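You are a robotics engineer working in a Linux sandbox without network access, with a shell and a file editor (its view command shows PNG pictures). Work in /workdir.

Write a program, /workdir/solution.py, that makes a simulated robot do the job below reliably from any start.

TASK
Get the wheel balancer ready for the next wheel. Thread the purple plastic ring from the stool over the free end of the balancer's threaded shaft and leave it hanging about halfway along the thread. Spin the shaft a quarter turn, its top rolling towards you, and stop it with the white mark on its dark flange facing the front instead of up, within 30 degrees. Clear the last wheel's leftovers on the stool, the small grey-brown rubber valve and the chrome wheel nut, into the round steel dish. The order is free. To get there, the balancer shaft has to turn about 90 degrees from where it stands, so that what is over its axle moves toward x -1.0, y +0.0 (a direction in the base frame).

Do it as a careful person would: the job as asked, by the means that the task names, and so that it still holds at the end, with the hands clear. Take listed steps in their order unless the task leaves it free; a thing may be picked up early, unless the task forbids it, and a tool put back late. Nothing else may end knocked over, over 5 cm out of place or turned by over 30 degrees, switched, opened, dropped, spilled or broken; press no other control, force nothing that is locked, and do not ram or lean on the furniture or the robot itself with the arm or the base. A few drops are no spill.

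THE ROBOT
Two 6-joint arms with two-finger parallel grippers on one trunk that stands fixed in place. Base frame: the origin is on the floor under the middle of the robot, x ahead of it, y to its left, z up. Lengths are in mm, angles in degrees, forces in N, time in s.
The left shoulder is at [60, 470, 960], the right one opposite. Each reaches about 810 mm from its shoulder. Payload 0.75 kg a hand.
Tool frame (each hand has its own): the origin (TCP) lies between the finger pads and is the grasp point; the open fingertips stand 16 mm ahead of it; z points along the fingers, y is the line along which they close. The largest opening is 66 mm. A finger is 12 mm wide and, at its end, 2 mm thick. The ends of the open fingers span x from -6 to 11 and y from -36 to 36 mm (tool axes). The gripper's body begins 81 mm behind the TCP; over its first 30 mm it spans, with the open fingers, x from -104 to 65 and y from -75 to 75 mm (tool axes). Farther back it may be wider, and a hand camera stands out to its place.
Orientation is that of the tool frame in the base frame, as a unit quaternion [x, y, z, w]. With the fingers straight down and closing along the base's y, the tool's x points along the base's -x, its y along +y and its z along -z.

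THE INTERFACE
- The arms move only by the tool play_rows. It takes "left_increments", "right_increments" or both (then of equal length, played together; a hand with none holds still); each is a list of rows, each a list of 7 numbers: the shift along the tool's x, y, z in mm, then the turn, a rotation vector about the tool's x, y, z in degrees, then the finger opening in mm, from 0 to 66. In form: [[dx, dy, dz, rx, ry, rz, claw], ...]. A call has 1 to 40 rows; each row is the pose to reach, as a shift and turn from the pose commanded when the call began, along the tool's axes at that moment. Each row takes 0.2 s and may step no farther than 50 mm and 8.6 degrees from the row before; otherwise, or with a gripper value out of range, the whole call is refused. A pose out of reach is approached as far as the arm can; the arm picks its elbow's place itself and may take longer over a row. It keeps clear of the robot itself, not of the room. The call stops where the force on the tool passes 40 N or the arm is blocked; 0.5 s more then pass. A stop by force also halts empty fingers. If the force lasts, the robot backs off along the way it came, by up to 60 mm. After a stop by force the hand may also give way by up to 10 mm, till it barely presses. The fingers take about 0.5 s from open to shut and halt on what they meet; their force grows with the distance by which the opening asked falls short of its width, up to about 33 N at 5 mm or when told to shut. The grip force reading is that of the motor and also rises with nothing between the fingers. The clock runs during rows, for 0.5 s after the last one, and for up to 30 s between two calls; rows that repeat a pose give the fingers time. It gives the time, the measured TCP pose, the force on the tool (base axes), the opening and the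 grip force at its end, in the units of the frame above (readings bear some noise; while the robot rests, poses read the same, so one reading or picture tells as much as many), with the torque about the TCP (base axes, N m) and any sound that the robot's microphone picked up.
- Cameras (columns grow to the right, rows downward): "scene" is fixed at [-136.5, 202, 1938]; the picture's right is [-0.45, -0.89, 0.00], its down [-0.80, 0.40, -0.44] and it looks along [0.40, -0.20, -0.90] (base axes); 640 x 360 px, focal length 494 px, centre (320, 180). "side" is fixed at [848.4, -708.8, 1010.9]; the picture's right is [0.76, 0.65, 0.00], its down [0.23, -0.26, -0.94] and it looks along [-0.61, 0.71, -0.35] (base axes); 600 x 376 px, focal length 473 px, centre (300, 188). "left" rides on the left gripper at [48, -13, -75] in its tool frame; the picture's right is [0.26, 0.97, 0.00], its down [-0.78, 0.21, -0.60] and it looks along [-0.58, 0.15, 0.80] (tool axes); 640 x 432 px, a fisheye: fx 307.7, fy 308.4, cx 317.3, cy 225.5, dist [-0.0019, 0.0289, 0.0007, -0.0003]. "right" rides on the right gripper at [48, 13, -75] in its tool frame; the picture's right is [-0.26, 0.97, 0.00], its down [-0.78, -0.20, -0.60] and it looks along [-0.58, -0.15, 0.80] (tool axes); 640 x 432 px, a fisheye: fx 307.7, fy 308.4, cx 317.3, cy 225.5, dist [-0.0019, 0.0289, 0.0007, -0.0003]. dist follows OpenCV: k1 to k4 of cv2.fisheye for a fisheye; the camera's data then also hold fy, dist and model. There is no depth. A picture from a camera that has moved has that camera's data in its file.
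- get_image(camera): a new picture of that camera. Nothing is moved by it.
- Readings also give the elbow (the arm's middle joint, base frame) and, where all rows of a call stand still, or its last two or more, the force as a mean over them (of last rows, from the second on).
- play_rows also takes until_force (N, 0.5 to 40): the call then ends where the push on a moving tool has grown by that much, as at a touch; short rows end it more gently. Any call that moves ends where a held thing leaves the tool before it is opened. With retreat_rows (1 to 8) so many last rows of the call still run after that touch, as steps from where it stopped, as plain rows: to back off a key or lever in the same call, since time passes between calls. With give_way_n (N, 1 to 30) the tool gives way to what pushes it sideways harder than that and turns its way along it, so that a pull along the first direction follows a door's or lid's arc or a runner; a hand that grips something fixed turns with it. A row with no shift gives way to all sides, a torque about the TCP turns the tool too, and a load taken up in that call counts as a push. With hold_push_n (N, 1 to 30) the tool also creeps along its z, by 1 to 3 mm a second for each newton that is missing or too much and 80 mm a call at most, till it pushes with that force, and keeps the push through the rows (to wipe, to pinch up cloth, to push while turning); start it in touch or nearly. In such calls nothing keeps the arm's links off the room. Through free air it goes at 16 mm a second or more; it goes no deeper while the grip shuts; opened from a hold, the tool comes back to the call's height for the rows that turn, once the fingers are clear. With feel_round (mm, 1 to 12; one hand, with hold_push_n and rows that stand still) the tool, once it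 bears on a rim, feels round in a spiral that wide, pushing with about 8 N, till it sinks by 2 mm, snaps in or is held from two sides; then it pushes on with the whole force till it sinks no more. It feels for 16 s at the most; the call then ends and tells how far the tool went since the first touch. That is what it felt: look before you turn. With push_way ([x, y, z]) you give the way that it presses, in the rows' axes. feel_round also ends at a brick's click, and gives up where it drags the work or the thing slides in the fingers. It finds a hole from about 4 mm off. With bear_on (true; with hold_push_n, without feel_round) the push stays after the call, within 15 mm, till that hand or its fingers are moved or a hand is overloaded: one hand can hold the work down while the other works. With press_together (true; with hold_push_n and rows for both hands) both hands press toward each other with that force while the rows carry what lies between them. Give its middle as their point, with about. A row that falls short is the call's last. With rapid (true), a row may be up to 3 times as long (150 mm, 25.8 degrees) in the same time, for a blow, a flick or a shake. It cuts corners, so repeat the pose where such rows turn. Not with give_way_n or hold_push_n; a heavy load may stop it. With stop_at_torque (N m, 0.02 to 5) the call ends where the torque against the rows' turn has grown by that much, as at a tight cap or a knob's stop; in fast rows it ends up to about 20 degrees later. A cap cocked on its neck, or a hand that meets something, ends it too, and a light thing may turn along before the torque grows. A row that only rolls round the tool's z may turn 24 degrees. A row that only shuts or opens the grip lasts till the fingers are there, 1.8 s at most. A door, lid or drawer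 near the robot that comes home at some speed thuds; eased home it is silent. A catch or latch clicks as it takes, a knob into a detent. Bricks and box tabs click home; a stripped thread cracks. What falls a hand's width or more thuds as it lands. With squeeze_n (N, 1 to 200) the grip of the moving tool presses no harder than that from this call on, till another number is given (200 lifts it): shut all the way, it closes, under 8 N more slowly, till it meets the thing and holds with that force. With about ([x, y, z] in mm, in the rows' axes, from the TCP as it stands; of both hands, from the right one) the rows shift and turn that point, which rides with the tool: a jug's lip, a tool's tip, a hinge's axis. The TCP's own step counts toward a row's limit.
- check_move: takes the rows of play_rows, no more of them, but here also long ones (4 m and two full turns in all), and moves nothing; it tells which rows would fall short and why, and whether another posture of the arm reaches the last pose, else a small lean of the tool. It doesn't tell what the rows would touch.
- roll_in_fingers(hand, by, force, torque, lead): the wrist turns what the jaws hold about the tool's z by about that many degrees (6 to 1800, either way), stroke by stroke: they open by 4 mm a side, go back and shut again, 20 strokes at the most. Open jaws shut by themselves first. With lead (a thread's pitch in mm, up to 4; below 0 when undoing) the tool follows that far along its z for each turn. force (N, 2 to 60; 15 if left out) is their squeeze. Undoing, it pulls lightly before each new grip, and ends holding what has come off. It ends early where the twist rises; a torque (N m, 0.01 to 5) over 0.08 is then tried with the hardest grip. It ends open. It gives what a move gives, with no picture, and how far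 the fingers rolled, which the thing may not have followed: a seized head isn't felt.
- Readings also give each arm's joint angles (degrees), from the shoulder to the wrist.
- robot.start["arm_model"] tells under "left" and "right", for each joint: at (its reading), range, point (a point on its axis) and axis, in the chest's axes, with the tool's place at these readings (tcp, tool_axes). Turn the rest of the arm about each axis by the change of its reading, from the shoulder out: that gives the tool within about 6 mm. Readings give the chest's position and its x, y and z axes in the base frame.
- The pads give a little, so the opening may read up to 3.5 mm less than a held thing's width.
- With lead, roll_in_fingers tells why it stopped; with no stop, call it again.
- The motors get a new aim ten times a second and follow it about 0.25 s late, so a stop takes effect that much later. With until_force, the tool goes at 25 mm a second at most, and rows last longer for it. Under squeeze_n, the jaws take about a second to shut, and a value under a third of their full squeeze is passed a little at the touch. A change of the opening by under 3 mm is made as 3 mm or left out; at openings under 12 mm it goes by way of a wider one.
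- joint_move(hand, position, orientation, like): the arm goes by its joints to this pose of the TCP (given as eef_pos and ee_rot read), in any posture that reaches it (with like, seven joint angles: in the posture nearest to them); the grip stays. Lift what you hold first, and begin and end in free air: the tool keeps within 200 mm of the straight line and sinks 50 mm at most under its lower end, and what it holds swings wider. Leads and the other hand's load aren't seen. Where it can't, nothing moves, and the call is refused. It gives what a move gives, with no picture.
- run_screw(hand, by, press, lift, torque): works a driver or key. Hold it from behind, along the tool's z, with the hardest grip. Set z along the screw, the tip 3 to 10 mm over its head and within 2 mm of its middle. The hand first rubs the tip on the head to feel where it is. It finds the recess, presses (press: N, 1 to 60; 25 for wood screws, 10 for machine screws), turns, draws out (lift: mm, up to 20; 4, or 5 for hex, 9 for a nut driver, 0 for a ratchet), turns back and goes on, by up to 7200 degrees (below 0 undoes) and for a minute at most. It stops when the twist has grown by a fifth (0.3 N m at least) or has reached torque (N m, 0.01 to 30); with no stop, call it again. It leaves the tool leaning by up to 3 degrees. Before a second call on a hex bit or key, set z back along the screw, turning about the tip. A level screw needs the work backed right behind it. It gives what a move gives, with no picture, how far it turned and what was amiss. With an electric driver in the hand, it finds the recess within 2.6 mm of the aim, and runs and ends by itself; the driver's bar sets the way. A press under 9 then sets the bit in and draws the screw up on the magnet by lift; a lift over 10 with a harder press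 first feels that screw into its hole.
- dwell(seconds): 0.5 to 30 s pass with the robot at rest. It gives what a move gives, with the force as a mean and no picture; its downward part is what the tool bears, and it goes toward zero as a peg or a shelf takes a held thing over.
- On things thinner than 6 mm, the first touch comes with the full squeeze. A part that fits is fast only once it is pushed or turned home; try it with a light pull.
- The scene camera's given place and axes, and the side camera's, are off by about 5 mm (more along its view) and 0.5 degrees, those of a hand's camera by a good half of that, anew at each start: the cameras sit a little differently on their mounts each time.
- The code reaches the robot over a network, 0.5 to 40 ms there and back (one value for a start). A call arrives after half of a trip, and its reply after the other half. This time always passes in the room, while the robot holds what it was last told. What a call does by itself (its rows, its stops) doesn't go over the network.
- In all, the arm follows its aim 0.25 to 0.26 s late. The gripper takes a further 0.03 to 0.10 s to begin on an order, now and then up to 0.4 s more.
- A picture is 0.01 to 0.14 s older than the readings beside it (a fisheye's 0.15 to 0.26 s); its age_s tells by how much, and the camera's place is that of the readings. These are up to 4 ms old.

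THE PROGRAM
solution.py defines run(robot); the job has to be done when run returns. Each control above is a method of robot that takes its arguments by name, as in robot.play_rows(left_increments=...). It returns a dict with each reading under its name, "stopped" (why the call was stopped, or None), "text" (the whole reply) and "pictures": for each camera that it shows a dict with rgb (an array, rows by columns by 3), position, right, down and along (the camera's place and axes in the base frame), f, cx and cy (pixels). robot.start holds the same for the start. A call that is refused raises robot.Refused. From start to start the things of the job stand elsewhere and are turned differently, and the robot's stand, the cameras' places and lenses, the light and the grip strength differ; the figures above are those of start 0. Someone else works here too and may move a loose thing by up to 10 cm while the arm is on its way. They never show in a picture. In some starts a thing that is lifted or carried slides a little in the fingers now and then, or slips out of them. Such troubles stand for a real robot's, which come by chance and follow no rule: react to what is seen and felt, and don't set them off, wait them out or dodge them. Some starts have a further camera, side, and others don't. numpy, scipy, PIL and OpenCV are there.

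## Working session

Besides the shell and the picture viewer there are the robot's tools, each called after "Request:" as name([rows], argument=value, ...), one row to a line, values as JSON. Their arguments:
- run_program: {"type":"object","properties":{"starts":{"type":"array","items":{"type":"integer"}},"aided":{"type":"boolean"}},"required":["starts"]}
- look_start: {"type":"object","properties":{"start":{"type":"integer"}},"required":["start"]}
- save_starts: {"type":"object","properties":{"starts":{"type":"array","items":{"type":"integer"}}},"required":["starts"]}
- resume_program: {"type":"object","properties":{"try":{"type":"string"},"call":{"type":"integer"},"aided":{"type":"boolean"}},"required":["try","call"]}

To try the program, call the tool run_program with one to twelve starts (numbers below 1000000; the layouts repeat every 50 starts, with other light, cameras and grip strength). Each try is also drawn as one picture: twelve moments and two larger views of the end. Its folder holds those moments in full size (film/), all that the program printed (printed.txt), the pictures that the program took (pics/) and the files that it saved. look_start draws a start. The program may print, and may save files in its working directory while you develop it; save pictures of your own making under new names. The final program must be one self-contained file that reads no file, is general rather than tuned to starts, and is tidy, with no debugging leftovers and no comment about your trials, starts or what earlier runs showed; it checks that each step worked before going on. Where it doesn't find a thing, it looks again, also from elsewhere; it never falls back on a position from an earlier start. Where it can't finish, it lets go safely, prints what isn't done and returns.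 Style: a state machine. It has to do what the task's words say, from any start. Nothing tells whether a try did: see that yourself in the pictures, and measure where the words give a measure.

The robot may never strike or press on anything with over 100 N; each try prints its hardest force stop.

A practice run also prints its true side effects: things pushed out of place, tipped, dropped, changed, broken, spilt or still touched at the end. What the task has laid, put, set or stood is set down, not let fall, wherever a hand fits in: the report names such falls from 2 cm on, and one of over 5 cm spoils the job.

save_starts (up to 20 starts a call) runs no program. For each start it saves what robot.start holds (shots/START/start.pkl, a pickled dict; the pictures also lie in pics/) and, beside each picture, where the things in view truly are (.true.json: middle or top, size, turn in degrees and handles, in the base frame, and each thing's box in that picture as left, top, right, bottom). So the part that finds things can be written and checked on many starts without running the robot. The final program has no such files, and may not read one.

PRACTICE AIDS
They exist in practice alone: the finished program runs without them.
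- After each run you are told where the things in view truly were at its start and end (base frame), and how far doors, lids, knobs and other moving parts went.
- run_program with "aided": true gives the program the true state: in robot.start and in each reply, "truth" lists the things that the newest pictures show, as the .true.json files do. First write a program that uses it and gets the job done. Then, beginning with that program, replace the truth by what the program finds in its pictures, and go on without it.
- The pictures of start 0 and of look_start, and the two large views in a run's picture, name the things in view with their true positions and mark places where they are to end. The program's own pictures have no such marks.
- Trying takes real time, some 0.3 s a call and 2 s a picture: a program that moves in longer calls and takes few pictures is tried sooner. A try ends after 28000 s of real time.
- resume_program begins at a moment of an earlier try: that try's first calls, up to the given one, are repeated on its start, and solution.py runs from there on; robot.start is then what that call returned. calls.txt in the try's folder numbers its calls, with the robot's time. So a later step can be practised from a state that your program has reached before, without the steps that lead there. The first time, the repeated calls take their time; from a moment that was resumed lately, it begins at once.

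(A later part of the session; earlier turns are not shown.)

View /workdir/m2.png

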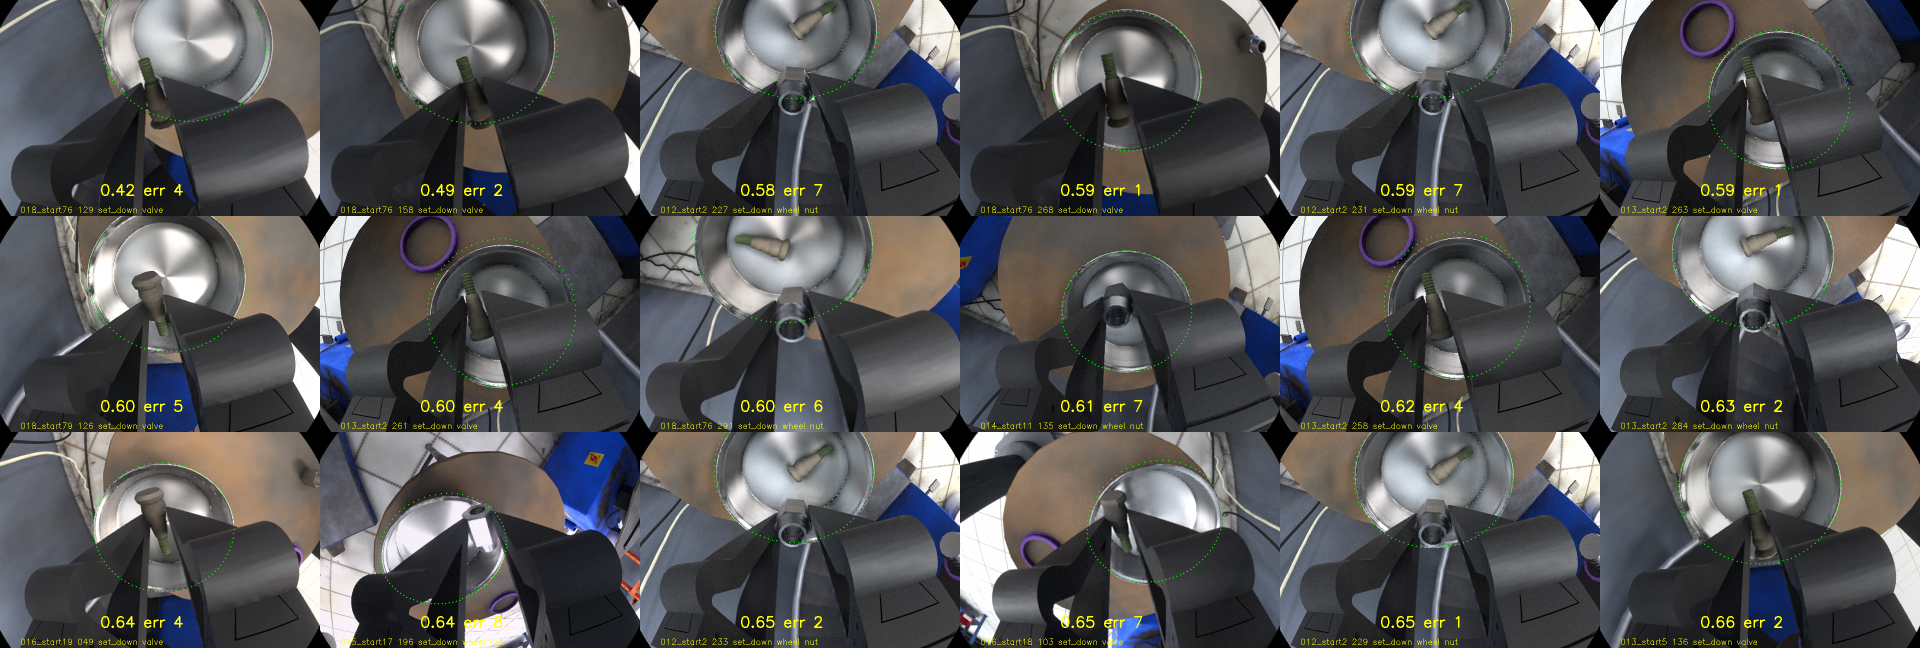

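```bash
cd /workdir; ls; wc -l src/*.py; cat build.sh; cat src/c_stool.py
```

```text
build.sh
dev
m.png
m2.png
m_left.png
m_right.png
m_side.png
pics
runs
shots
solution.py
src
start0
summ.py
  197 src/a_geometry.py
  244 src/b_arm.py
  228 src/c_stool.py
   94 src/d_ring.py
  130 src/e_shaft.py
  200 src/f_plan.py
  481 src/g_job.py
 1574 total
#!/bin/bash
# build.sh [dev [extra]]
cd /workdir
if [ -z "$1" ]; then cat src/*.py > solution.py; else cat src/*.py dev/rec.py $2 > solution.py; fi
python3 -c "import solution" && rm -rf __pycache__ && wc -l solution.py
# ---------------------------------------------------------------- seeing the stool

def disc(radius, half=None):
    """A soft-edged round stencil, its radius in pixels."""
    half = int(radius) + 1 if half is None else half
    distance = np.hypot(*np.mgrid[-half:half + 1, -half:half + 1])
    return np.clip(radius - distance + 0.5, 0, 1).astype(np.float32)


def correlate(image, stencil):
    return cv2.filter2D(np.asarray(image, np.float32), -1, stencil, borderType=cv2.BORDER_CONSTANT)


def peak(scores):
    return np.unravel_index(np.argmax(scores), scores.shape)


class Plan:
    """A view redrawn true to scale on a plane, which is level unless its second axis is given."""

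    def __init__(self, view, centre, half, step, second_axis=LEFT):
        offsets = np.arange(-half, half + step / 2, step)
        self.points = centre + offsets[:, None, None] * AHEAD + offsets[None, :, None] * second_axis
        self.pixels, self.step = view.project(self.points), step
        self.rgb = sample(view.rgb, self.pixels)
        self.seen = sample(view.clear(), self.pixels) > 0.99

    def distance(self, point):
        return np.linalg.norm((self.points - point)[..., :2], axis=-1)


def brightness(plan):
    return np.log(plan.rgb[..., 1] + plan.rgb[..., 2] + 30)


def warmth(plan):
    red, _, blue = np.moveaxis(plan.rgb, -1, 0)
    return (red - blue) / (red + blue + 20)


def spot_stool(view):
    """Roughly where the warm-coloured round seat is, or None."""
    plan = Plan(view, np.array([430.0, -260.0, STOOL_HEIGHT]), 440, 5)
    warm = warmth(plan)
    warm = np.clip((warm - np.clip(np.median(warm[plan.seen]), -0.04, 0.04) - 0.06) / 0.06, -1, 1) * plan.seen
    seat, around = disc(STOOL_RADIUS / 5, 44), disc(43, 44)
    scores = (correlate(warm + 0.5 * plan.seen, seat) - correlate(warm + plan.seen, around - seat)) / seat.sum()
    scores[plan.distance(plan.points.mean((0, 1))) > 280] = 0
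    return plan.points[peak(scores)] if scores.max() > 0.15 else None


def first_edges(view, pixels, normals, reach):
    """Going outward along each normal, the first sharp edge after a smooth stretch."""
    offsets = np.arange(-reach - 6, reach + 1.0)
    lines = pixels[:, None] + offsets[:, None] * normals[:, None]
    colours = sample(np.log(blur(view.rgb, 1.0) + 20), lines)
    steps = np.linalg.norm(np.gradient(colours, axis=1), axis=-1)
    roughness = np.maximum.accumulate(steps, axis=1)[:, :-5]
    scores = (np.minimum(steps[:, 5:], 0.12) + 0.1 * steps[:, 5:]) / (roughness + 0.03)
    best = 5 + np.clip(np.argmax(scores, axis=1), 0, scores.shape[1] - 4)
    rows = np.arange(len(pixels))[:, None]
    window = best[:, None] + np.arange(-3, 4)
    weights = steps[rows, window] ** 3 + 1e-12
    found = (offsets[window] * weights).sum(axis=1) / weights.sum(axis=1)
    clear = sample(view.clear(4), lines)[rows, window].min(axis=1) > 0.99
    return pixels + found[:, None] * normals, clear & (scores.max(axis=1) > 0.5)


def trace_disc(view, centre, radius, reaches, second_axis=LEFT):
    """An evenly coloured disc's centre and radius, from its rim; and the share of the rim that fits."""
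    angles = np.radians(np.arange(0, 360, 1.5))[:, None]
    circle = np.cos(angles) * AHEAD + np.sin(angles) * second_axis

    def middle(x):
        return centre + x[0] * AHEAD + x[1] * second_axis

    def rim(x):
        return view.project(middle(x) + (radius + x[2]) * circle)

    x, support = np.zeros(3), 0.0
    for reach in reaches:
        pixels = rim(x)
        tangents = unit(np.roll(pixels, -1, axis=0) - np.roll(pixels, 1, axis=0))
        normals = np.column_stack([-tangents[:, 1], tangents[:, 0]])
        normals *= np.sign(np.sum(normals * (pixels - pixels.mean(axis=0))))
        edges, usable = first_edges(view, pixels, normals, reach)

        def misses(x):
            return np.sum((rim(x) - edges) * normals, axis=1)[usable]

        x = robust_fit(misses, [30, 30, 1], (reach / 5, reach / 10), x)
        support = np.sum(np.abs(misses(x)) < reach / 4) / len(circle)
    return middle(x), radius + x[2], support


def find_stool(view):
    """The seat's centre, or None."""
    rough = spot_stool(view)
    if rough is None:
        return None
    centre, radius, support = trace_disc(view, rough, STOOL_RADIUS, (45, 20, 8))
    return centre if support > 0.15 and abs(radius - STOOL_RADIUS) < 12 else rough


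@dataclass
class Sighting:
    centre: np.ndarray  # On what the thing rests on.
    score: float
    axis: np.ndarray = None  # The long side of a thing that lies.


def mean_over(plan, feature, region):
    """The mean of a feature over a region round each point, counting hidden parts as unknown."""
    stencil = np.asarray(region, np.float32) / np.sum(region)
    share = correlate(plan.seen, stencil)
    return np.where(share > 0.4, correlate(feature * plan.seen, stencil) / np.maximum(share, 0.4), np.nan)


def offsets(plan, half, degrees=0.0):
    """Distances along and across a heading, for the points of a stencil."""
    count = int(half / plan.step)
    x, y = np.mgrid[-count:count + 1, -count:count + 1] * plan.step
    along = heading(degrees)
    return x * along[0] + y * along[1], y * along[0] - x * along[1]


def sectors(plan, inner, outer, count):
    x, y = offsets(plan, outer + 1)
    band = np.clip(np.minimum(np.hypot(x, y) - inner, outer - np.hypot(x, y)) / plan.step + 0.5, 0, 1)
    index = ((np.arctan2(y, x) / (2 * np.pi) + 0.5) * count).astype(int) % count
    return [band * (index == k) for k in range(count)]


def best_of(plan, scores, allowed, axis=None):
    scores = np.where(allowed(plan.points) & np.isfinite(scores), scores, -9)
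    return Sighting(plan.points[peak(scores)], float(scores.max()), axis)


def find_dish(view, stool):
    """The foot of the dish: a sharp circular edge with grey inside it and the seat's colour outside; or None."""
    plan = Plan(view, stool + DISH_HEIGHT * UP, 220, 1.2)
    over_seat = np.linalg.norm(view.on_plane(plan.pixels, stool[2]) - stool, axis=-1) < STOOL_RADIUS - 8
    if np.sum(plan.seen & over_seat) < 1500:
        return None
    warm = warmth(plan)
    warm = np.clip((warm - np.percentile(warm[plan.seen & over_seat], 85)) / 0.08 + 1.3, -1, 1)
    down, right = np.gradient(blur(np.log(plan.rgb + 20), 0.8), axis=(0, 1))
    edges = np.sum((down + 1j * right) ** 2, axis=-1)
    edges *= plan.seen / (np.abs(edges) + 0.003)
    x, y = offsets(plan, 80)
    distance, twice = np.hypot(x, y), np.exp(2j * np.arctan2(y, x))

    def total(feature, band, weights=1.0):
        return correlate(feature, (band * weights / band.sum()).astype(np.float32))

    colour = total(warm * plan.seen * over_seat, np.abs(distance - 70) < 5)
    colour -= total(warm * plan.seen * over_seat, distance < 53)
    bands = [np.clip(1.8 - np.abs(distance - radius) / plan.step, 0, 1) for radius in np.arange(55, 64, 1.2)]
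    circles = np.max([total(edges.real, band, twice.real) + total(edges.imag, band, twice.imag) for band in bands], 0)
    scores = (circles + 0.25 * colour) / np.sqrt(np.maximum(total(plan.seen, bands[4]), 0.4))
    dish = best_of(plan, scores, lambda p: np.linalg.norm((p - stool)[..., :2], axis=-1) < STOOL_RADIUS - 25)
    return dish.centre - DISH_HEIGHT * UP if dish.score > 0.55 else None


def find_standing_nut(view, centre, half, allowed):
    """A bright annulus round a dark bore."""
    plan = Plan(view, centre + NUT_HEIGHT * UP, half + 12, 0.5 + half / 400)
    light = brightness(plan)
    bore = mean_over(plan, light, disc(4.5 / plan.step))
    arcs = np.array([mean_over(plan, light, arc) for arc in sectors(plan, 6, 7.8, 8)])
    arcs = np.sort(np.where(np.isfinite(arcs), arcs, bore + 0.1), axis=0)
    nut = best_of(plan, arcs[:4].mean(axis=0) - bore, allowed)
    return Sighting(nut.centre - NUT_HEIGHT * UP, nut.score)


def find_lying_nut(view, centre, half, allowed):
    """A nut-sized oblong that is colder in colour, or brighter, than the seat on most of its sides."""
    ring = cv2.dilate(purple_region(view)[0].astype(np.float32), np.ones((7, 7)))

    def seat_likeness(plan):
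        light = brightness(plan)
        glare = np.maximum(light - np.median(light[plan.seen & allowed(plan.points)].tolist() or [0]) - 0.2, 0)
        return np.where(sample(ring, plan.pixels) > 0, 0.12, np.clip(warmth(plan), -0.05, 0.12) - 0.06 * glare)

    plan = Plan(view, centre + NUT_RADIUS * UP, half + 25, 1.0)
    likeness = seat_likeness(plan)
    core = np.max([mean_over(plan, likeness, part) for part in sectors(plan, -1, 8, 3)], axis=0)
    arcs = np.nan_to_num([mean_over(plan, likeness, arc) for arc in sectors(plan, 17, 23, 10)], nan=-1.0)
    spot = best_of(plan, np.sort(arcs, axis=0)[2] - core - np.maximum(core, 0), allowed)
    plan = Plan(view, spot.centre, 40, 0.7)
    near, likeness = plan.distance(spot.centre), seat_likeness(plan)
    chrome = np.clip((np.median(likeness[near < 7]) - likeness) / max(spot.score, 0.03) + 1.2, 0, 1)
    slant, sightings = (spot.centre - view.position) / (view.position - spot.centre)[2], []
    for degrees in np.arange(0.0, 180, 6):
        (along, side), axis = offsets(plan, 30, degrees), heading(degrees)
        beyond = np.maximum(np.abs(along) - NUT_HEIGHT / 2 - 3 * abs(slant @ axis),
                            np.abs(side) - 0.9 * NUT_RADIUS * norm(np.cross(slant, axis)))
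        scores = mean_over(plan, chrome, beyond < 0) - mean_over(plan, chrome, (beyond > 0) & (beyond < 6))
        sightings.append(best_of(plan, scores, lambda p: near < 10, axis))
    nut = max(sightings, key=lambda sighting: sighting.score)
    return Sighting(nut.centre - NUT_RADIUS * UP, spot.score, nut.axis)


def find_valve(view, centre, half, allowed):
    """A green tip on a body that is paler or greyer than its flanks."""
    def greenness(plan):
        red, green, blue = np.moveaxis(plan.rgb, -1, 0)
        green = (green - 0.55 * red - 0.45 * blue) / (red + green + blue + 30) * 10
        return np.maximum(green - np.median(green[plan.seen].tolist() or [0]), 0)

    plan = Plan(view, centre + VALVE_RADIUS * UP, half + 30, 1.2)
    green = greenness(plan)
    around = np.fmax.reduce([mean_over(plan, green, arc) for arc in sectors(plan, 11, 16, 4)])
    tip = best_of(plan, mean_over(plan, green, disc(3.5 / plan.step)) - around, allowed)
    plan = Plan(view, tip.centre, 44, 0.7)
    green, pallor, sightings = greenness(plan), brightness(plan) - 3 * warmth(plan), []
    for degrees in np.arange(0.0, 360, 6):
        along, side = offsets(plan, 38, degrees)
        body, width = (along > 8) & (along < 35), 4.3 + 0.15 * (along - 7)
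        stem = mean_over(plan, green, (np.abs(along) < 6.5) & (np.abs(side) < 3.2))
        flanks = [mean_over(plan, pallor, body & (np.abs(sign * side - width - 2) < 1.5)) for sign in (-1, 1)]
        contrast = mean_over(plan, pallor, body & (np.abs(side) < width - 1)) - np.fmax(*flanks)
        sighting = best_of(plan, stem + 1.5 * contrast, lambda p: plan.distance(tip.centre) < 6, heading(degrees))
        sightings.append(sighting)
    valve = max(sightings, key=lambda sighting: sighting.score)
    return Sighting(valve.centre + 15.5 * valve.axis - VALVE_RADIUS * UP, tip.score, valve.axis)
```

```bash
cd /workdir; cat src/g_job.py
```

```text
# ---------------------------------------------------------------- the job

class State(enum.Enum):
    CHOOSE = "choose"
    LOCATE_SHAFT = "locate_shaft"
    GAUGE_SHAFT = "gauge_shaft"
    TURN_SHAFT = "turn_shaft"
    SURVEY_STOOL = "survey_stool"
    PICK = "pick"
    SET_DOWN = "set_down"
    OFFER_RING = "offer_ring"
    TAKE_RING = "take_ring"
    LINE_UP = "line_up"
    THREAD_RING = "thread_ring"
    SLIDE_RING = "slide_ring"
    RECOVER = "recover"
    FINISH = "finish"
    DONE = "done"


MARK = "mark"
GOALS = {MARK: "the white mark is not turned to the front",
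         RING: "the ring does not hang halfway along the thread",
         VALVE: "the valve is not in the dish",
         NUT: "the wheel nut is not in the dish"}
ROUNDS_PER_GOAL, ROUNDS_PER_SEARCH = 18, 4
MARK_GOAL, MARK_TOLERANCE, RING_TOLERANCE = 90.0, 12.0, 20.0
FLANGE_SQUEEZE = 15.0
FIRM_RING_WIDTH = RING_HEIGHT - 1.8  # A ring that sinks deeper into the pads is apt to roll over in them.
TRAVEL_HEIGHT = {"left": 850.0, "right": 805.0}
PARKING = {"left": np.array([310.0, 200.0, 960.0]), "right": np.array([380.0, -390.0, 960.0])}


class Job:
    """The state machine. Each state is a method that does one step, checks it and names the next state."""

    def __init__(self, robot):
        self.link = Link(robot)
        self.left, self.right = Arm(self.link, "left"), Arm(self.link, "right")
        self.room = Room()
        self.goal, self.met, self.rounds = None, set(), dict.fromkeys(GOALS, 0)
        self.gauged = self.surveyed = False  # Whether what was seen of the shaft, and of the stool, still holds.
        self.surveys = 0
        self.mark = None  # Degrees from straight up toward the robot.
        self.offered = None  # The ring that the right hand holds out, and the left hand's axes for taking it.
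        self.entry = None  # The left hand's pose with the ring on the shaft's very end.
        self.ring_along = None  # From the thread's middle, if the ring hangs on it.

    def run(self):
        state = State.CHOOSE
        while state is not State.DONE:
            try:
                state = getattr(self, state.value)()
            except (Setback, ValueError) as setback:
                print(f"Setback in {state.name}: {setback}")
                state = {State.RECOVER: State.CHOOSE, State.FINISH: State.DONE}.get(state, State.RECOVER)
        for goal, shortfall in GOALS.items():
            if goal not in self.met:
                print(f"Not done: {shortfall}.")

    # ------------------------------------------------------------ steering

    def choose(self):
        pending = [goal for goal in GOALS if goal not in self.met and self.rounds[goal] < ROUNDS_PER_GOAL]
        if not pending:
            return State.FINISH
        self.goal = pending[0]
        self.rounds[self.goal] += 1
        if self.right.load is not None or (self.left.load is not None and self.goal is not RING):
            return State.RECOVER
        if self.left.load is not None:
            return State.LINE_UP
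        if self.goal in (MARK, RING) and not self.gauged:
            return State.LOCATE_SHAFT if self.room.shaft is None else State.GAUGE_SHAFT
        if self.goal is MARK:
            return State.TURN_SHAFT
        if self.goal is RING and self.ring_along is not None:
            return State.SLIDE_RING
        return State.PICK if self.surveyed and self.goal in self.room.on_seat else State.SURVEY_STOOL

    def recover(self):
        """Get both hands clear. The left keeps a well-held ring for another go; other loads go back on the seat."""
        left, right = self.left, self.right
        self.surveyed = False
        self.surveys += 1
        if left.load is None:
            self.park(left)
        else:
            too_near = left.position[1] - self.room.shaft.at(-THREAD_LENGTH / 2 - 60)[1]
            left.move(left.position - max(too_near, 0) * LEFT, pace=8)
        if right.load is not None:
            self.put_back(right)
        self.park(right)
        if left.load is not None and (self.goal is not RING or not self.left_has_ring()):
            if self.left_has_ring() or self.ring_in_pinch(left) is not None:
                self.put_back(left)
            self.park(left)
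        return State.CHOOSE

    def finish(self):
        if self.left.load is not None or self.right.load is not None:
            self.goal = None
            self.recover()
        self.park(self.left)
        self.park(self.right)
        return State.DONE

    def put_back(self, arm):
        room, opening = self.room, arm.opening + 20
        options = carrying_axes(arm, room.stool, arm.load.rest_axes)
        position, axes = plan_set_down(room, arm, room.seat_spots(), options, opening)
        arm.move(at_height(arm.position, max(arm.position[2], position[2] + DISH_HEIGHT + 14)))
        arm.follow(arm.route(position + (DISH_HEIGHT + 14) * UP, axes))
        arm.move(position, axes, pace=8)
        arm.grip(opening)
        arm.load = None

    def rise(self, arm):
        """Back the empty hand out along its fingers, then take it up to where it can swing freely."""
        height = TRAVEL_HEIGHT[arm.side]
        if arm.claw == 0:
            arm.grip(min(arm.opening + 20, WIDE_OPEN))
        if arm.position[2] < height - 15:
            arm.move(arm.position - 25 * arm.axes[:, 2], hold=0, learn=False)
            arm.move(at_height(arm.position, max(arm.position[2], height)), hold=1)

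    def park(self, arm):
        if norm(arm.position - PARKING[arm.side]) > 30:
            self.rise(arm)
            arm.swing(PARKING[arm.side], DOWN)

    # ------------------------------------------------------------ the shaft

    def locate_shaft(self):
        arm = self.left
        arm.look()
        places = np.array([(295.0, 165, 960), (335, 235, 960), (275, 95, 960)])
        for view in arm.views((place, turn(-20 * LEFT) @ DOWN) for place in places):
            rough = spot_shaft(view)
            shaft = None if rough is None else find_shaft(view, rough)
            if shaft is not None:
                break
        else:
            raise Setback("the shaft is not in sight")
        middle, axes = at_height(shaft.middle, SHAFT_HEIGHT), turn(180 * UP) @ DOWN
        arm.swing(middle + 120 * UP, axes)
        for height in (100, 60):
            arm.move(middle + height * UP, axes)
            shaft = find_shaft(arm.look(), middle)
            if shaft is None:
                raise Setback("the thread is not where it was seen")
            middle = shaft.at((middle - shaft.middle) @ shaft.axis)
        self.room.shaft = Shaft(middle, LEFT, shaft.score)
        arm.move(middle + 120 * UP, axes)
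        return State.GAUGE_SHAFT

    def gauge_shaft(self):
        """Read the mark's angle, and the ring's place if it hangs on the thread."""
        arm, known = self.left, self.room.shaft
        arm.grip(WIDE_OPEN)
        eyes = known.at(90) + 260 * round_shaft([47, 60, 40, 25])
        for view in arm.views(arm.viewpoint(eye, known.at(110), LEFT, 15) for eye in eyes):
            shaft = find_shaft(view, known.middle)
            self.mark = None if shaft is None else find_mark(view, shaft)
            if self.mark is not None:
                break
        else:
            raise Setback("the white mark is not in sight")
        self.gauged, self.ring_along = True, find_hanging_ring(view, shaft)
        self.met -= {MARK, RING}
        if abs(self.mark - MARK_GOAL) < MARK_TOLERANCE:
            self.met.add(MARK)
        if self.ring_along is not None and abs(self.ring_along) < RING_TOLERANCE:
            self.met.add(RING)
        return State.CHOOSE

    def turn_shaft(self):
        """Pinch the flange lightly near its rim and draw it round along an arc over the top."""
        arm, stroke = self.left, np.clip(MARK_GOAL - self.mark, -88, 88)
        self.gauged = False
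        hub = self.room.shaft.at((THREAD_LENGTH + FLANGE_WIDTH) / 2) - DOWN @ PAD
        start = (FLANGE_RADIUS - 9) * round_shaft(-stroke / 2)
        arc = (FLANGE_RADIUS - 9) * round_shaft(stroke * (arm.eased(abs(stroke) / 4) - 0.5))
        arm.swing(hub + [-10, -50, 165], DOWN)
        arm.move(hub + [-10, -50, 135], DOWN)
        shaft = find_shaft(arm.look(), self.room.shaft.middle)
        if shaft is None:
            raise Setback("the thread is not where it was seen")
        axes = frame(across(-UP, shaft.axis), shaft.axis)
        arm.move(at_height(hub + start, hub[2] + 125), axes, hold=0, learn=False)
        arm.settle(hub + start, axes, tolerance=3, pace=12)
        arm.grip(0, FLANGE_SQUEEZE)
        if not FLANGE_WIDTH - 6 < arm.opening < FLANGE_WIDTH + 12:
            raise Setback("the fingers do not have the flange")
        hub[1] = arm.position[1]
        arm.follow([(hub + point, axes) for point in arc], learn=False)
        arm.grip(WIDE_OPEN)
        arm.move(arm.position + 90 * UP)
        return State.GAUGE_SHAFT

    # ------------------------------------------------------------ the stool

    def survey_stool(self):
        """Find the seat, the dish and the loose things, from another side each time."""
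        arm, room = self.right, self.room
        sides = np.array([(-120, 0, 440), (-60, -110, 360), (-130, 70, 360), (-40, 0, 320)])
        self.rise(arm)
        arm.grip(WIDE_OPEN)
        seat = spot_stool(arm.look()) if room.stool is None else room.stool
        if seat is None:
            seat = np.array([430.0, -260.0, STOOL_HEIGHT])
        for _ in range(len(sides) + 1):
            order = np.roll(sides, -self.surveys, axis=0)
            view = next(arm.views(arm.viewpoint(seat + side, seat, LEFT, 22) for side in order), None)
            stool = None if view is None else find_stool(view)
            if stool is not None and norm(stool - seat) > 70:
                seat = stool
                continue
            dish = None if stool is None else find_dish(view, stool)
            if dish is not None:
                self.note_seat(view, stool, dish)
                if self.goal in self.met or self.goal in room.on_seat:
                    self.surveyed = True
                    return State.CHOOSE
            self.surveys += 1
        self.rounds[self.goal] += ROUNDS_PER_SEARCH
        raise Setback(f"the {self.goal.name} is not in sight")

    def note_seat(self, view, stool, dish):
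        """A part that was let go in the dish counts as cleared while it is not seen on the seat."""
        room = self.room
        if room.dish is not None:
            room.shift(dish - room.dish)
        room.stool, room.dish = stool, dish
        sightings = {kind: self.sight(view, kind, stool, STOOL_RADIUS + 10) for kind in (RING, VALVE, NUT)}
        room.on_seat = {kind: sighting for kind, sighting in sightings.items() if sighting is not None}
        self.met = (self.met | set(room.in_dish)) - set(room.on_seat)

    def sight(self, view, kind, centre, reach):
        """A thing on the seat within reach of a point, or None."""
        def allowed(points):
            return self.room.on_bare_seat(points) & (np.linalg.norm((points - centre)[..., :2], axis=-1) < reach)

        if kind is RING:
            ring = find_ring(view, UP, 6, centre + RING_HEIGHT / 2 * UP)
            if ring is None or abs(ring.centre[2] - centre[2]) > 0.15 * norm(ring.centre - view.position):
                return None
            sighting = Sighting(ring.centre - RING_HEIGHT / 2 * UP, ring.quality)
            if norm(ring.centre - view.position) > 200:
                sighting.centre = view.on_plane(view.project(sighting.centre), centre[2])
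            return sighting if allowed(sighting.centre) else None
        if kind is VALVE:
            valve = find_valve(view, centre, reach, allowed)
            return valve if valve.score > 0.25 else None
        standing = find_standing_nut(view, centre, reach, allowed)
        if standing.score > 0.6:
            return standing
        lying = find_lying_nut(view, centre, reach, allowed)
        return lying if lying.score > 0.05 else None

    def update_dish(self, view):
        dish = find_dish(view, self.room.stool)
        if dish is not None:
            self.room.shift(dish - self.room.dish, dish_only=True)
        return dish is not None

    def look_closer(self, drift, around):
        """Find the thing anew, and the things around it. A shift within `drift` is the arm's and applies to all."""
        room, kind, view = self.room, self.goal, self.right.look()
        expected = room.on_seat[kind].centre
        sighting = self.sight(view, kind, expected, 75)
        if sighting is None:
            raise Setback(f"the {kind.name} is no longer where it was seen")
        moved = sighting.centre - expected
        room.shift(moved if norm(moved) < drift else moved * UP)
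        room.on_seat[kind] = sighting
        if around:
            self.update_dish(view)
            for other, known in room.on_seat.items():
                if other is not kind and norm(known.centre - sighting.centre) < 110:
                    room.on_seat[other] = self.sight(view, other, known.centre, 50) or known

    def pick(self):
        """Close in on the thing, looking again at each stage; grip it, lift it and check that it came along."""
        arm, room, kind = self.right, self.room, self.goal
        far, near = 80.0, kind.height + 14 - kind.tip_height
        self.surveyed = False
        position, axes = plan_grasp(room, arm, kind)
        self.rise(arm)
        arm.grip(kind.opening)
        arm.swing(at_height(position - far * axes[:, 2], TRAVEL_HEIGHT[arm.side]), axes)
        stand_off, drift = far, 65.0
        for look in range(1, 9):
            arm.follow(arm.route(position - stand_off * axes[:, 2], axes))
            self.look_closer(drift, around=stand_off == far)
            drift = 20.0
            present, (position, axes) = axes, plan_grasp(room, arm, kind, axes, 0.08 * look * look)
            aside, twist = norm(across(position - arm.position, axes[:, 2])), angle_between(axes, present)
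            if stand_off == near and aside < 5 and twist < 8:
                break
            if stand_off == near and (aside > 20 or twist > 25):
                arm.move(arm.position - (far - near) * present[:, 2])
            stand_off = near if aside < 20 and twist < 25 else far
        else:
            raise Setback(f"the hand does not get over the {kind.name}")
        arm.settle(position, axes, tolerance=2.5, pace=6)
        arm.grip(0)
        arm.load = Load((kind.outline(room.on_seat.pop(kind)) - position) @ axes, axes)
        self.check_part()
        arm.move(at_height(arm.position, position[2] + DISH_HEIGHT + 16), pace=12)
        self.check_part()
        return State.OFFER_RING if kind is RING else State.SET_DOWN

    def check_part(self):
        if self.right.opening < self.goal.least_width:
            self.right.load = None
            raise Setback(f"the {self.goal.name} is not between the fingers")

    def set_down(self):
        """Carry the part low over the rim, lower it to the dish's floor and let go."""
        arm, room, kind = self.right, self.room, self.goal
        opening = arm.opening + 12
        position, axes = plan_set_down(room, arm, room.dish_spots(), carrying_axes(arm, room.dish, arm.axes), opening)
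        for _ in range(4):
            arm.follow(arm.route(position + (DISH_HEIGHT - DISH_FLOOR + 14) * UP, axes))
            self.check_part()
            if not self.update_dish(arm.look()):
                raise Setback("the dish is no longer where it was seen")
            position, axes = plan_set_down(room, arm, room.dish_spots(), [axes], opening)
            if norm(across(position - arm.position, UP)) < 15:
                break
        else:
            raise Setback("the hand does not get over the dish")
        arm.move(at_height(position, arm.position[2]), axes, hold=0, learn=False)
        arm.settle(position, axes, tolerance=3, pace=8)
        self.check_part()
        arm.grip(opening)
        centre, arm.load = position + axes @ arm.load.outline.mean(axis=0), None
        axis = unit(across(axes[:, 0], UP)) if kind is VALVE else None
        room.in_dish[kind] = Sighting(at_height(centre, room.dish[2] + DISH_FLOOR), 1.0, axis)
        arm.move(arm.position + 75 * UP, pace=12)
        return State.SURVEY_STOOL

    # ------------------------------------------------------------ the ring

    def ring_in_pinch(self, arm):
        """The ring that a hand holds by its wall, in the tool frame; or None. The hand's load is set to match."""
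        view = arm.look()
        ring = find_ring(view, -view.tool_axes[:, 2], 25, view.from_tool(RING_IN_PINCH))
        if ring is None or norm(ring.centre - view.tool) > 50:
            arm.load = None
            return None
        ring = Ring(view.to_tool(ring.centre), ring.normal @ view.tool_axes, ring.quality)
        arm.load = Load(ring.outline(), DOWN @ frame(-ring.normal, LEFT).T)
        return ring

    def ring_in_right(self):
        ring = self.ring_in_pinch(self.right)
        if ring is None:
            raise Setback("the ring is not between the fingers")
        return ring

    def left_has_ring(self):
        """Whether the left hand's opening is that of the ring held by its faces."""
        return abs(self.left.opening - RING_HEIGHT) < 4

    def offer_ring(self):
        """The right hand holds the ring out over the seat and the left hand comes up to it."""
        left, right = self.left, self.right
        giving, (position, axes) = plan_hand_over(self.room, left, right, self.ring_in_right())
        right.follow(right.route(*giving))
        held = self.ring_in_right()
        self.offered = Ring(right.position + right.axes @ held.centre, right.axes @ held.normal, held.quality), axes
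        left.grip(50)
        left.swing(position - 80 * axes[:, 2], axes)
        return State.TAKE_RING

    def take_ring(self):
        """The left hand takes the ring by its faces, which leaves its bore free; it grips anew till it is firm."""
        left, right, (ring, axes) = self.left, self.right, self.offered
        stand_off, holds = 60.0, [RING_IN_GRIP + [shift, 0, 0] for shift in (0, 3, -3, 1)]
        for look in range(16):
            left.move(ring.centre - axes @ holds[0] - stand_off * axes[:, 2], axes, pace=12)
            view, expected = left.look(), ring.centre
            ring = find_ring(view, ring.normal, 15, expected)
            if ring is None or norm(ring.centre - expected) > 25 + stand_off:
                self.ring_in_right()
                raise Setback("the left hand does not see the ring")
            miss = view.to_tool(ring.centre) - holds[0]
            if stand_off > 0:
                axes = frame(across(axes[:, 2], ring.normal), -ring.normal)
            elif np.all(np.abs(miss) < np.array([3, 5, 2]) * (1 + look / 15)):
                left.grip(0)
                holds.pop(0)
                if self.left_has_ring() and (left.opening > FIRM_RING_WIDTH or not holds):
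                    break
                left.grip(50)
                holds = holds or [RING_IN_GRIP]
            stand_off = 26.0 if stand_off > 26 or norm(miss[:2]) > 12 else 0.0
        else:
            raise Setback("the left hand does not get hold of the ring")
        right.grip(RING.opening)
        left.load, right.load = Load(Ring(RING_IN_GRIP, -LEFT, 1.0).outline(), turn(-50 * AHEAD) @ DOWN), None
        right.move(right.position - 60 * right.axes[:, 2])
        return State.LINE_UP

    def line_up(self):
        """The left hand brings the ring in front of the shaft's end while the right camera looks through it."""
        left, right, end = self.left, self.right, self.room.shaft.at(-THREAD_LENGTH / 2)
        stages = [np.array(offset) for offset in ((0, -40, 100), (0, -34, 60), (0, -26, 0), (0, -14, 0))]
        axes = plan_threading(left, end)
        self.gauged = False
        left.follow(left.route(end + stages[0] - axes @ RING_IN_GRIP, axes))
        right.grip(WIDE_OPEN)
        eyes = end + [(-50, -220, 48), (-20, -240, 60), (-70, -200, 60)]
        for view in right.views(right.viewpoint(eye, end, -AHEAD, 18) for eye in eyes):
            seen_end = find_shaft_end(view, end)
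            if seen_end is not None:
                break
        else:
            raise Setback("the shaft's end is not in sight")
        target = seen_end - 2.5 * across(axes[:, 2], LEFT)
        for look in range(10):
            ring = find_ring(view, -axes[:, 1], 15, target + stages[0])
            if ring is None or not self.left_has_ring():
                raise Setback("the ring is not seen in the left hand")
            entry = left.position + left.axes @ RING_IN_GRIP + target - ring.centre
            aside = norm(across(target + stages[0] - ring.centre, LEFT))
            if len(stages) == 1 and aside < 2.5:
                break
            if len(stages) > 2 or (len(stages) == 2 and aside < 10):
                stages.pop(0)
            if look == 0:
                axes = plan_threading(left, entry)
            left.move(entry + stages[0] - axes @ RING_IN_GRIP, axes, pace=12)
            view = right.look()
        else:
            raise Setback("the ring does not line up with the shaft")
        if norm(across(entry - end, LEFT)) > 45:
            raise Setback("the two cameras disagree on where the shaft's end is")
        self.entry = entry - axes @ RING_IN_GRIP, axes
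        return State.THREAD_RING

    def thread_ring(self):
        """Ease the ring over the end, carry it to the thread's middle, lower it and let go."""
        arm, (entry, axes) = self.left, self.entry
        arm.move(entry + 25 * LEFT, axes, pace=6)
        if (arm.position - entry) @ LEFT < 14 or not self.left_has_ring():
            raise Setback("the ring does not go over the shaft's end")
        middle = entry + THREAD_LENGTH / 2 * LEFT
        try:
            arm.move(middle, axes, pace=10)
            arm.move(middle - 5 * UP, axes)
        finally:
            arm.load = None
        arm.grip(36)
        arm.move(arm.position - 90 * axes[:, 2])
        return State.GAUGE_SHAFT

    def slide_ring(self):
        """Straddle the thread beyond the ring with open fingers and push the ring to the middle."""
        arm, shaft, side = self.left, self.room.shaft, np.sign(self.ring_along)
        self.gauged = False
        start = shaft.at(min(self.ring_along + side * 32, THREAD_LENGTH / 2 - 18)) + 4 * UP
        goal = shaft.at(side * 8) + 4 * UP
        axes = np.array([turn(-lean * AHEAD) @ turn(90 * UP) @ DOWN for lean in (0, 10, 20, 30)])
        lifts = np.tile([0 * UP, 110 * UP, goal - start], (len(axes), 1, 1))
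        _, axes = best_pose(arm, np.tile(start, (len(axes), 1)), axes, -np.arange(len(axes)), lifts)
        self.park(self.right)
        arm.grip(56)
        arm.swing(start + 110 * UP, axes)
        arm.move(start + 55 * UP, axes)
        arm.settle(start, axes, tolerance=3, pace=10)
        arm.move(goal, axes, pace=8)
        arm.move(goal + side * 25 * LEFT, axes, hold=0, learn=False)
        arm.move(arm.position + 110 * UP)
        return State.GAUGE_SHAFT


def run(robot):
    Job(robot).run()
```

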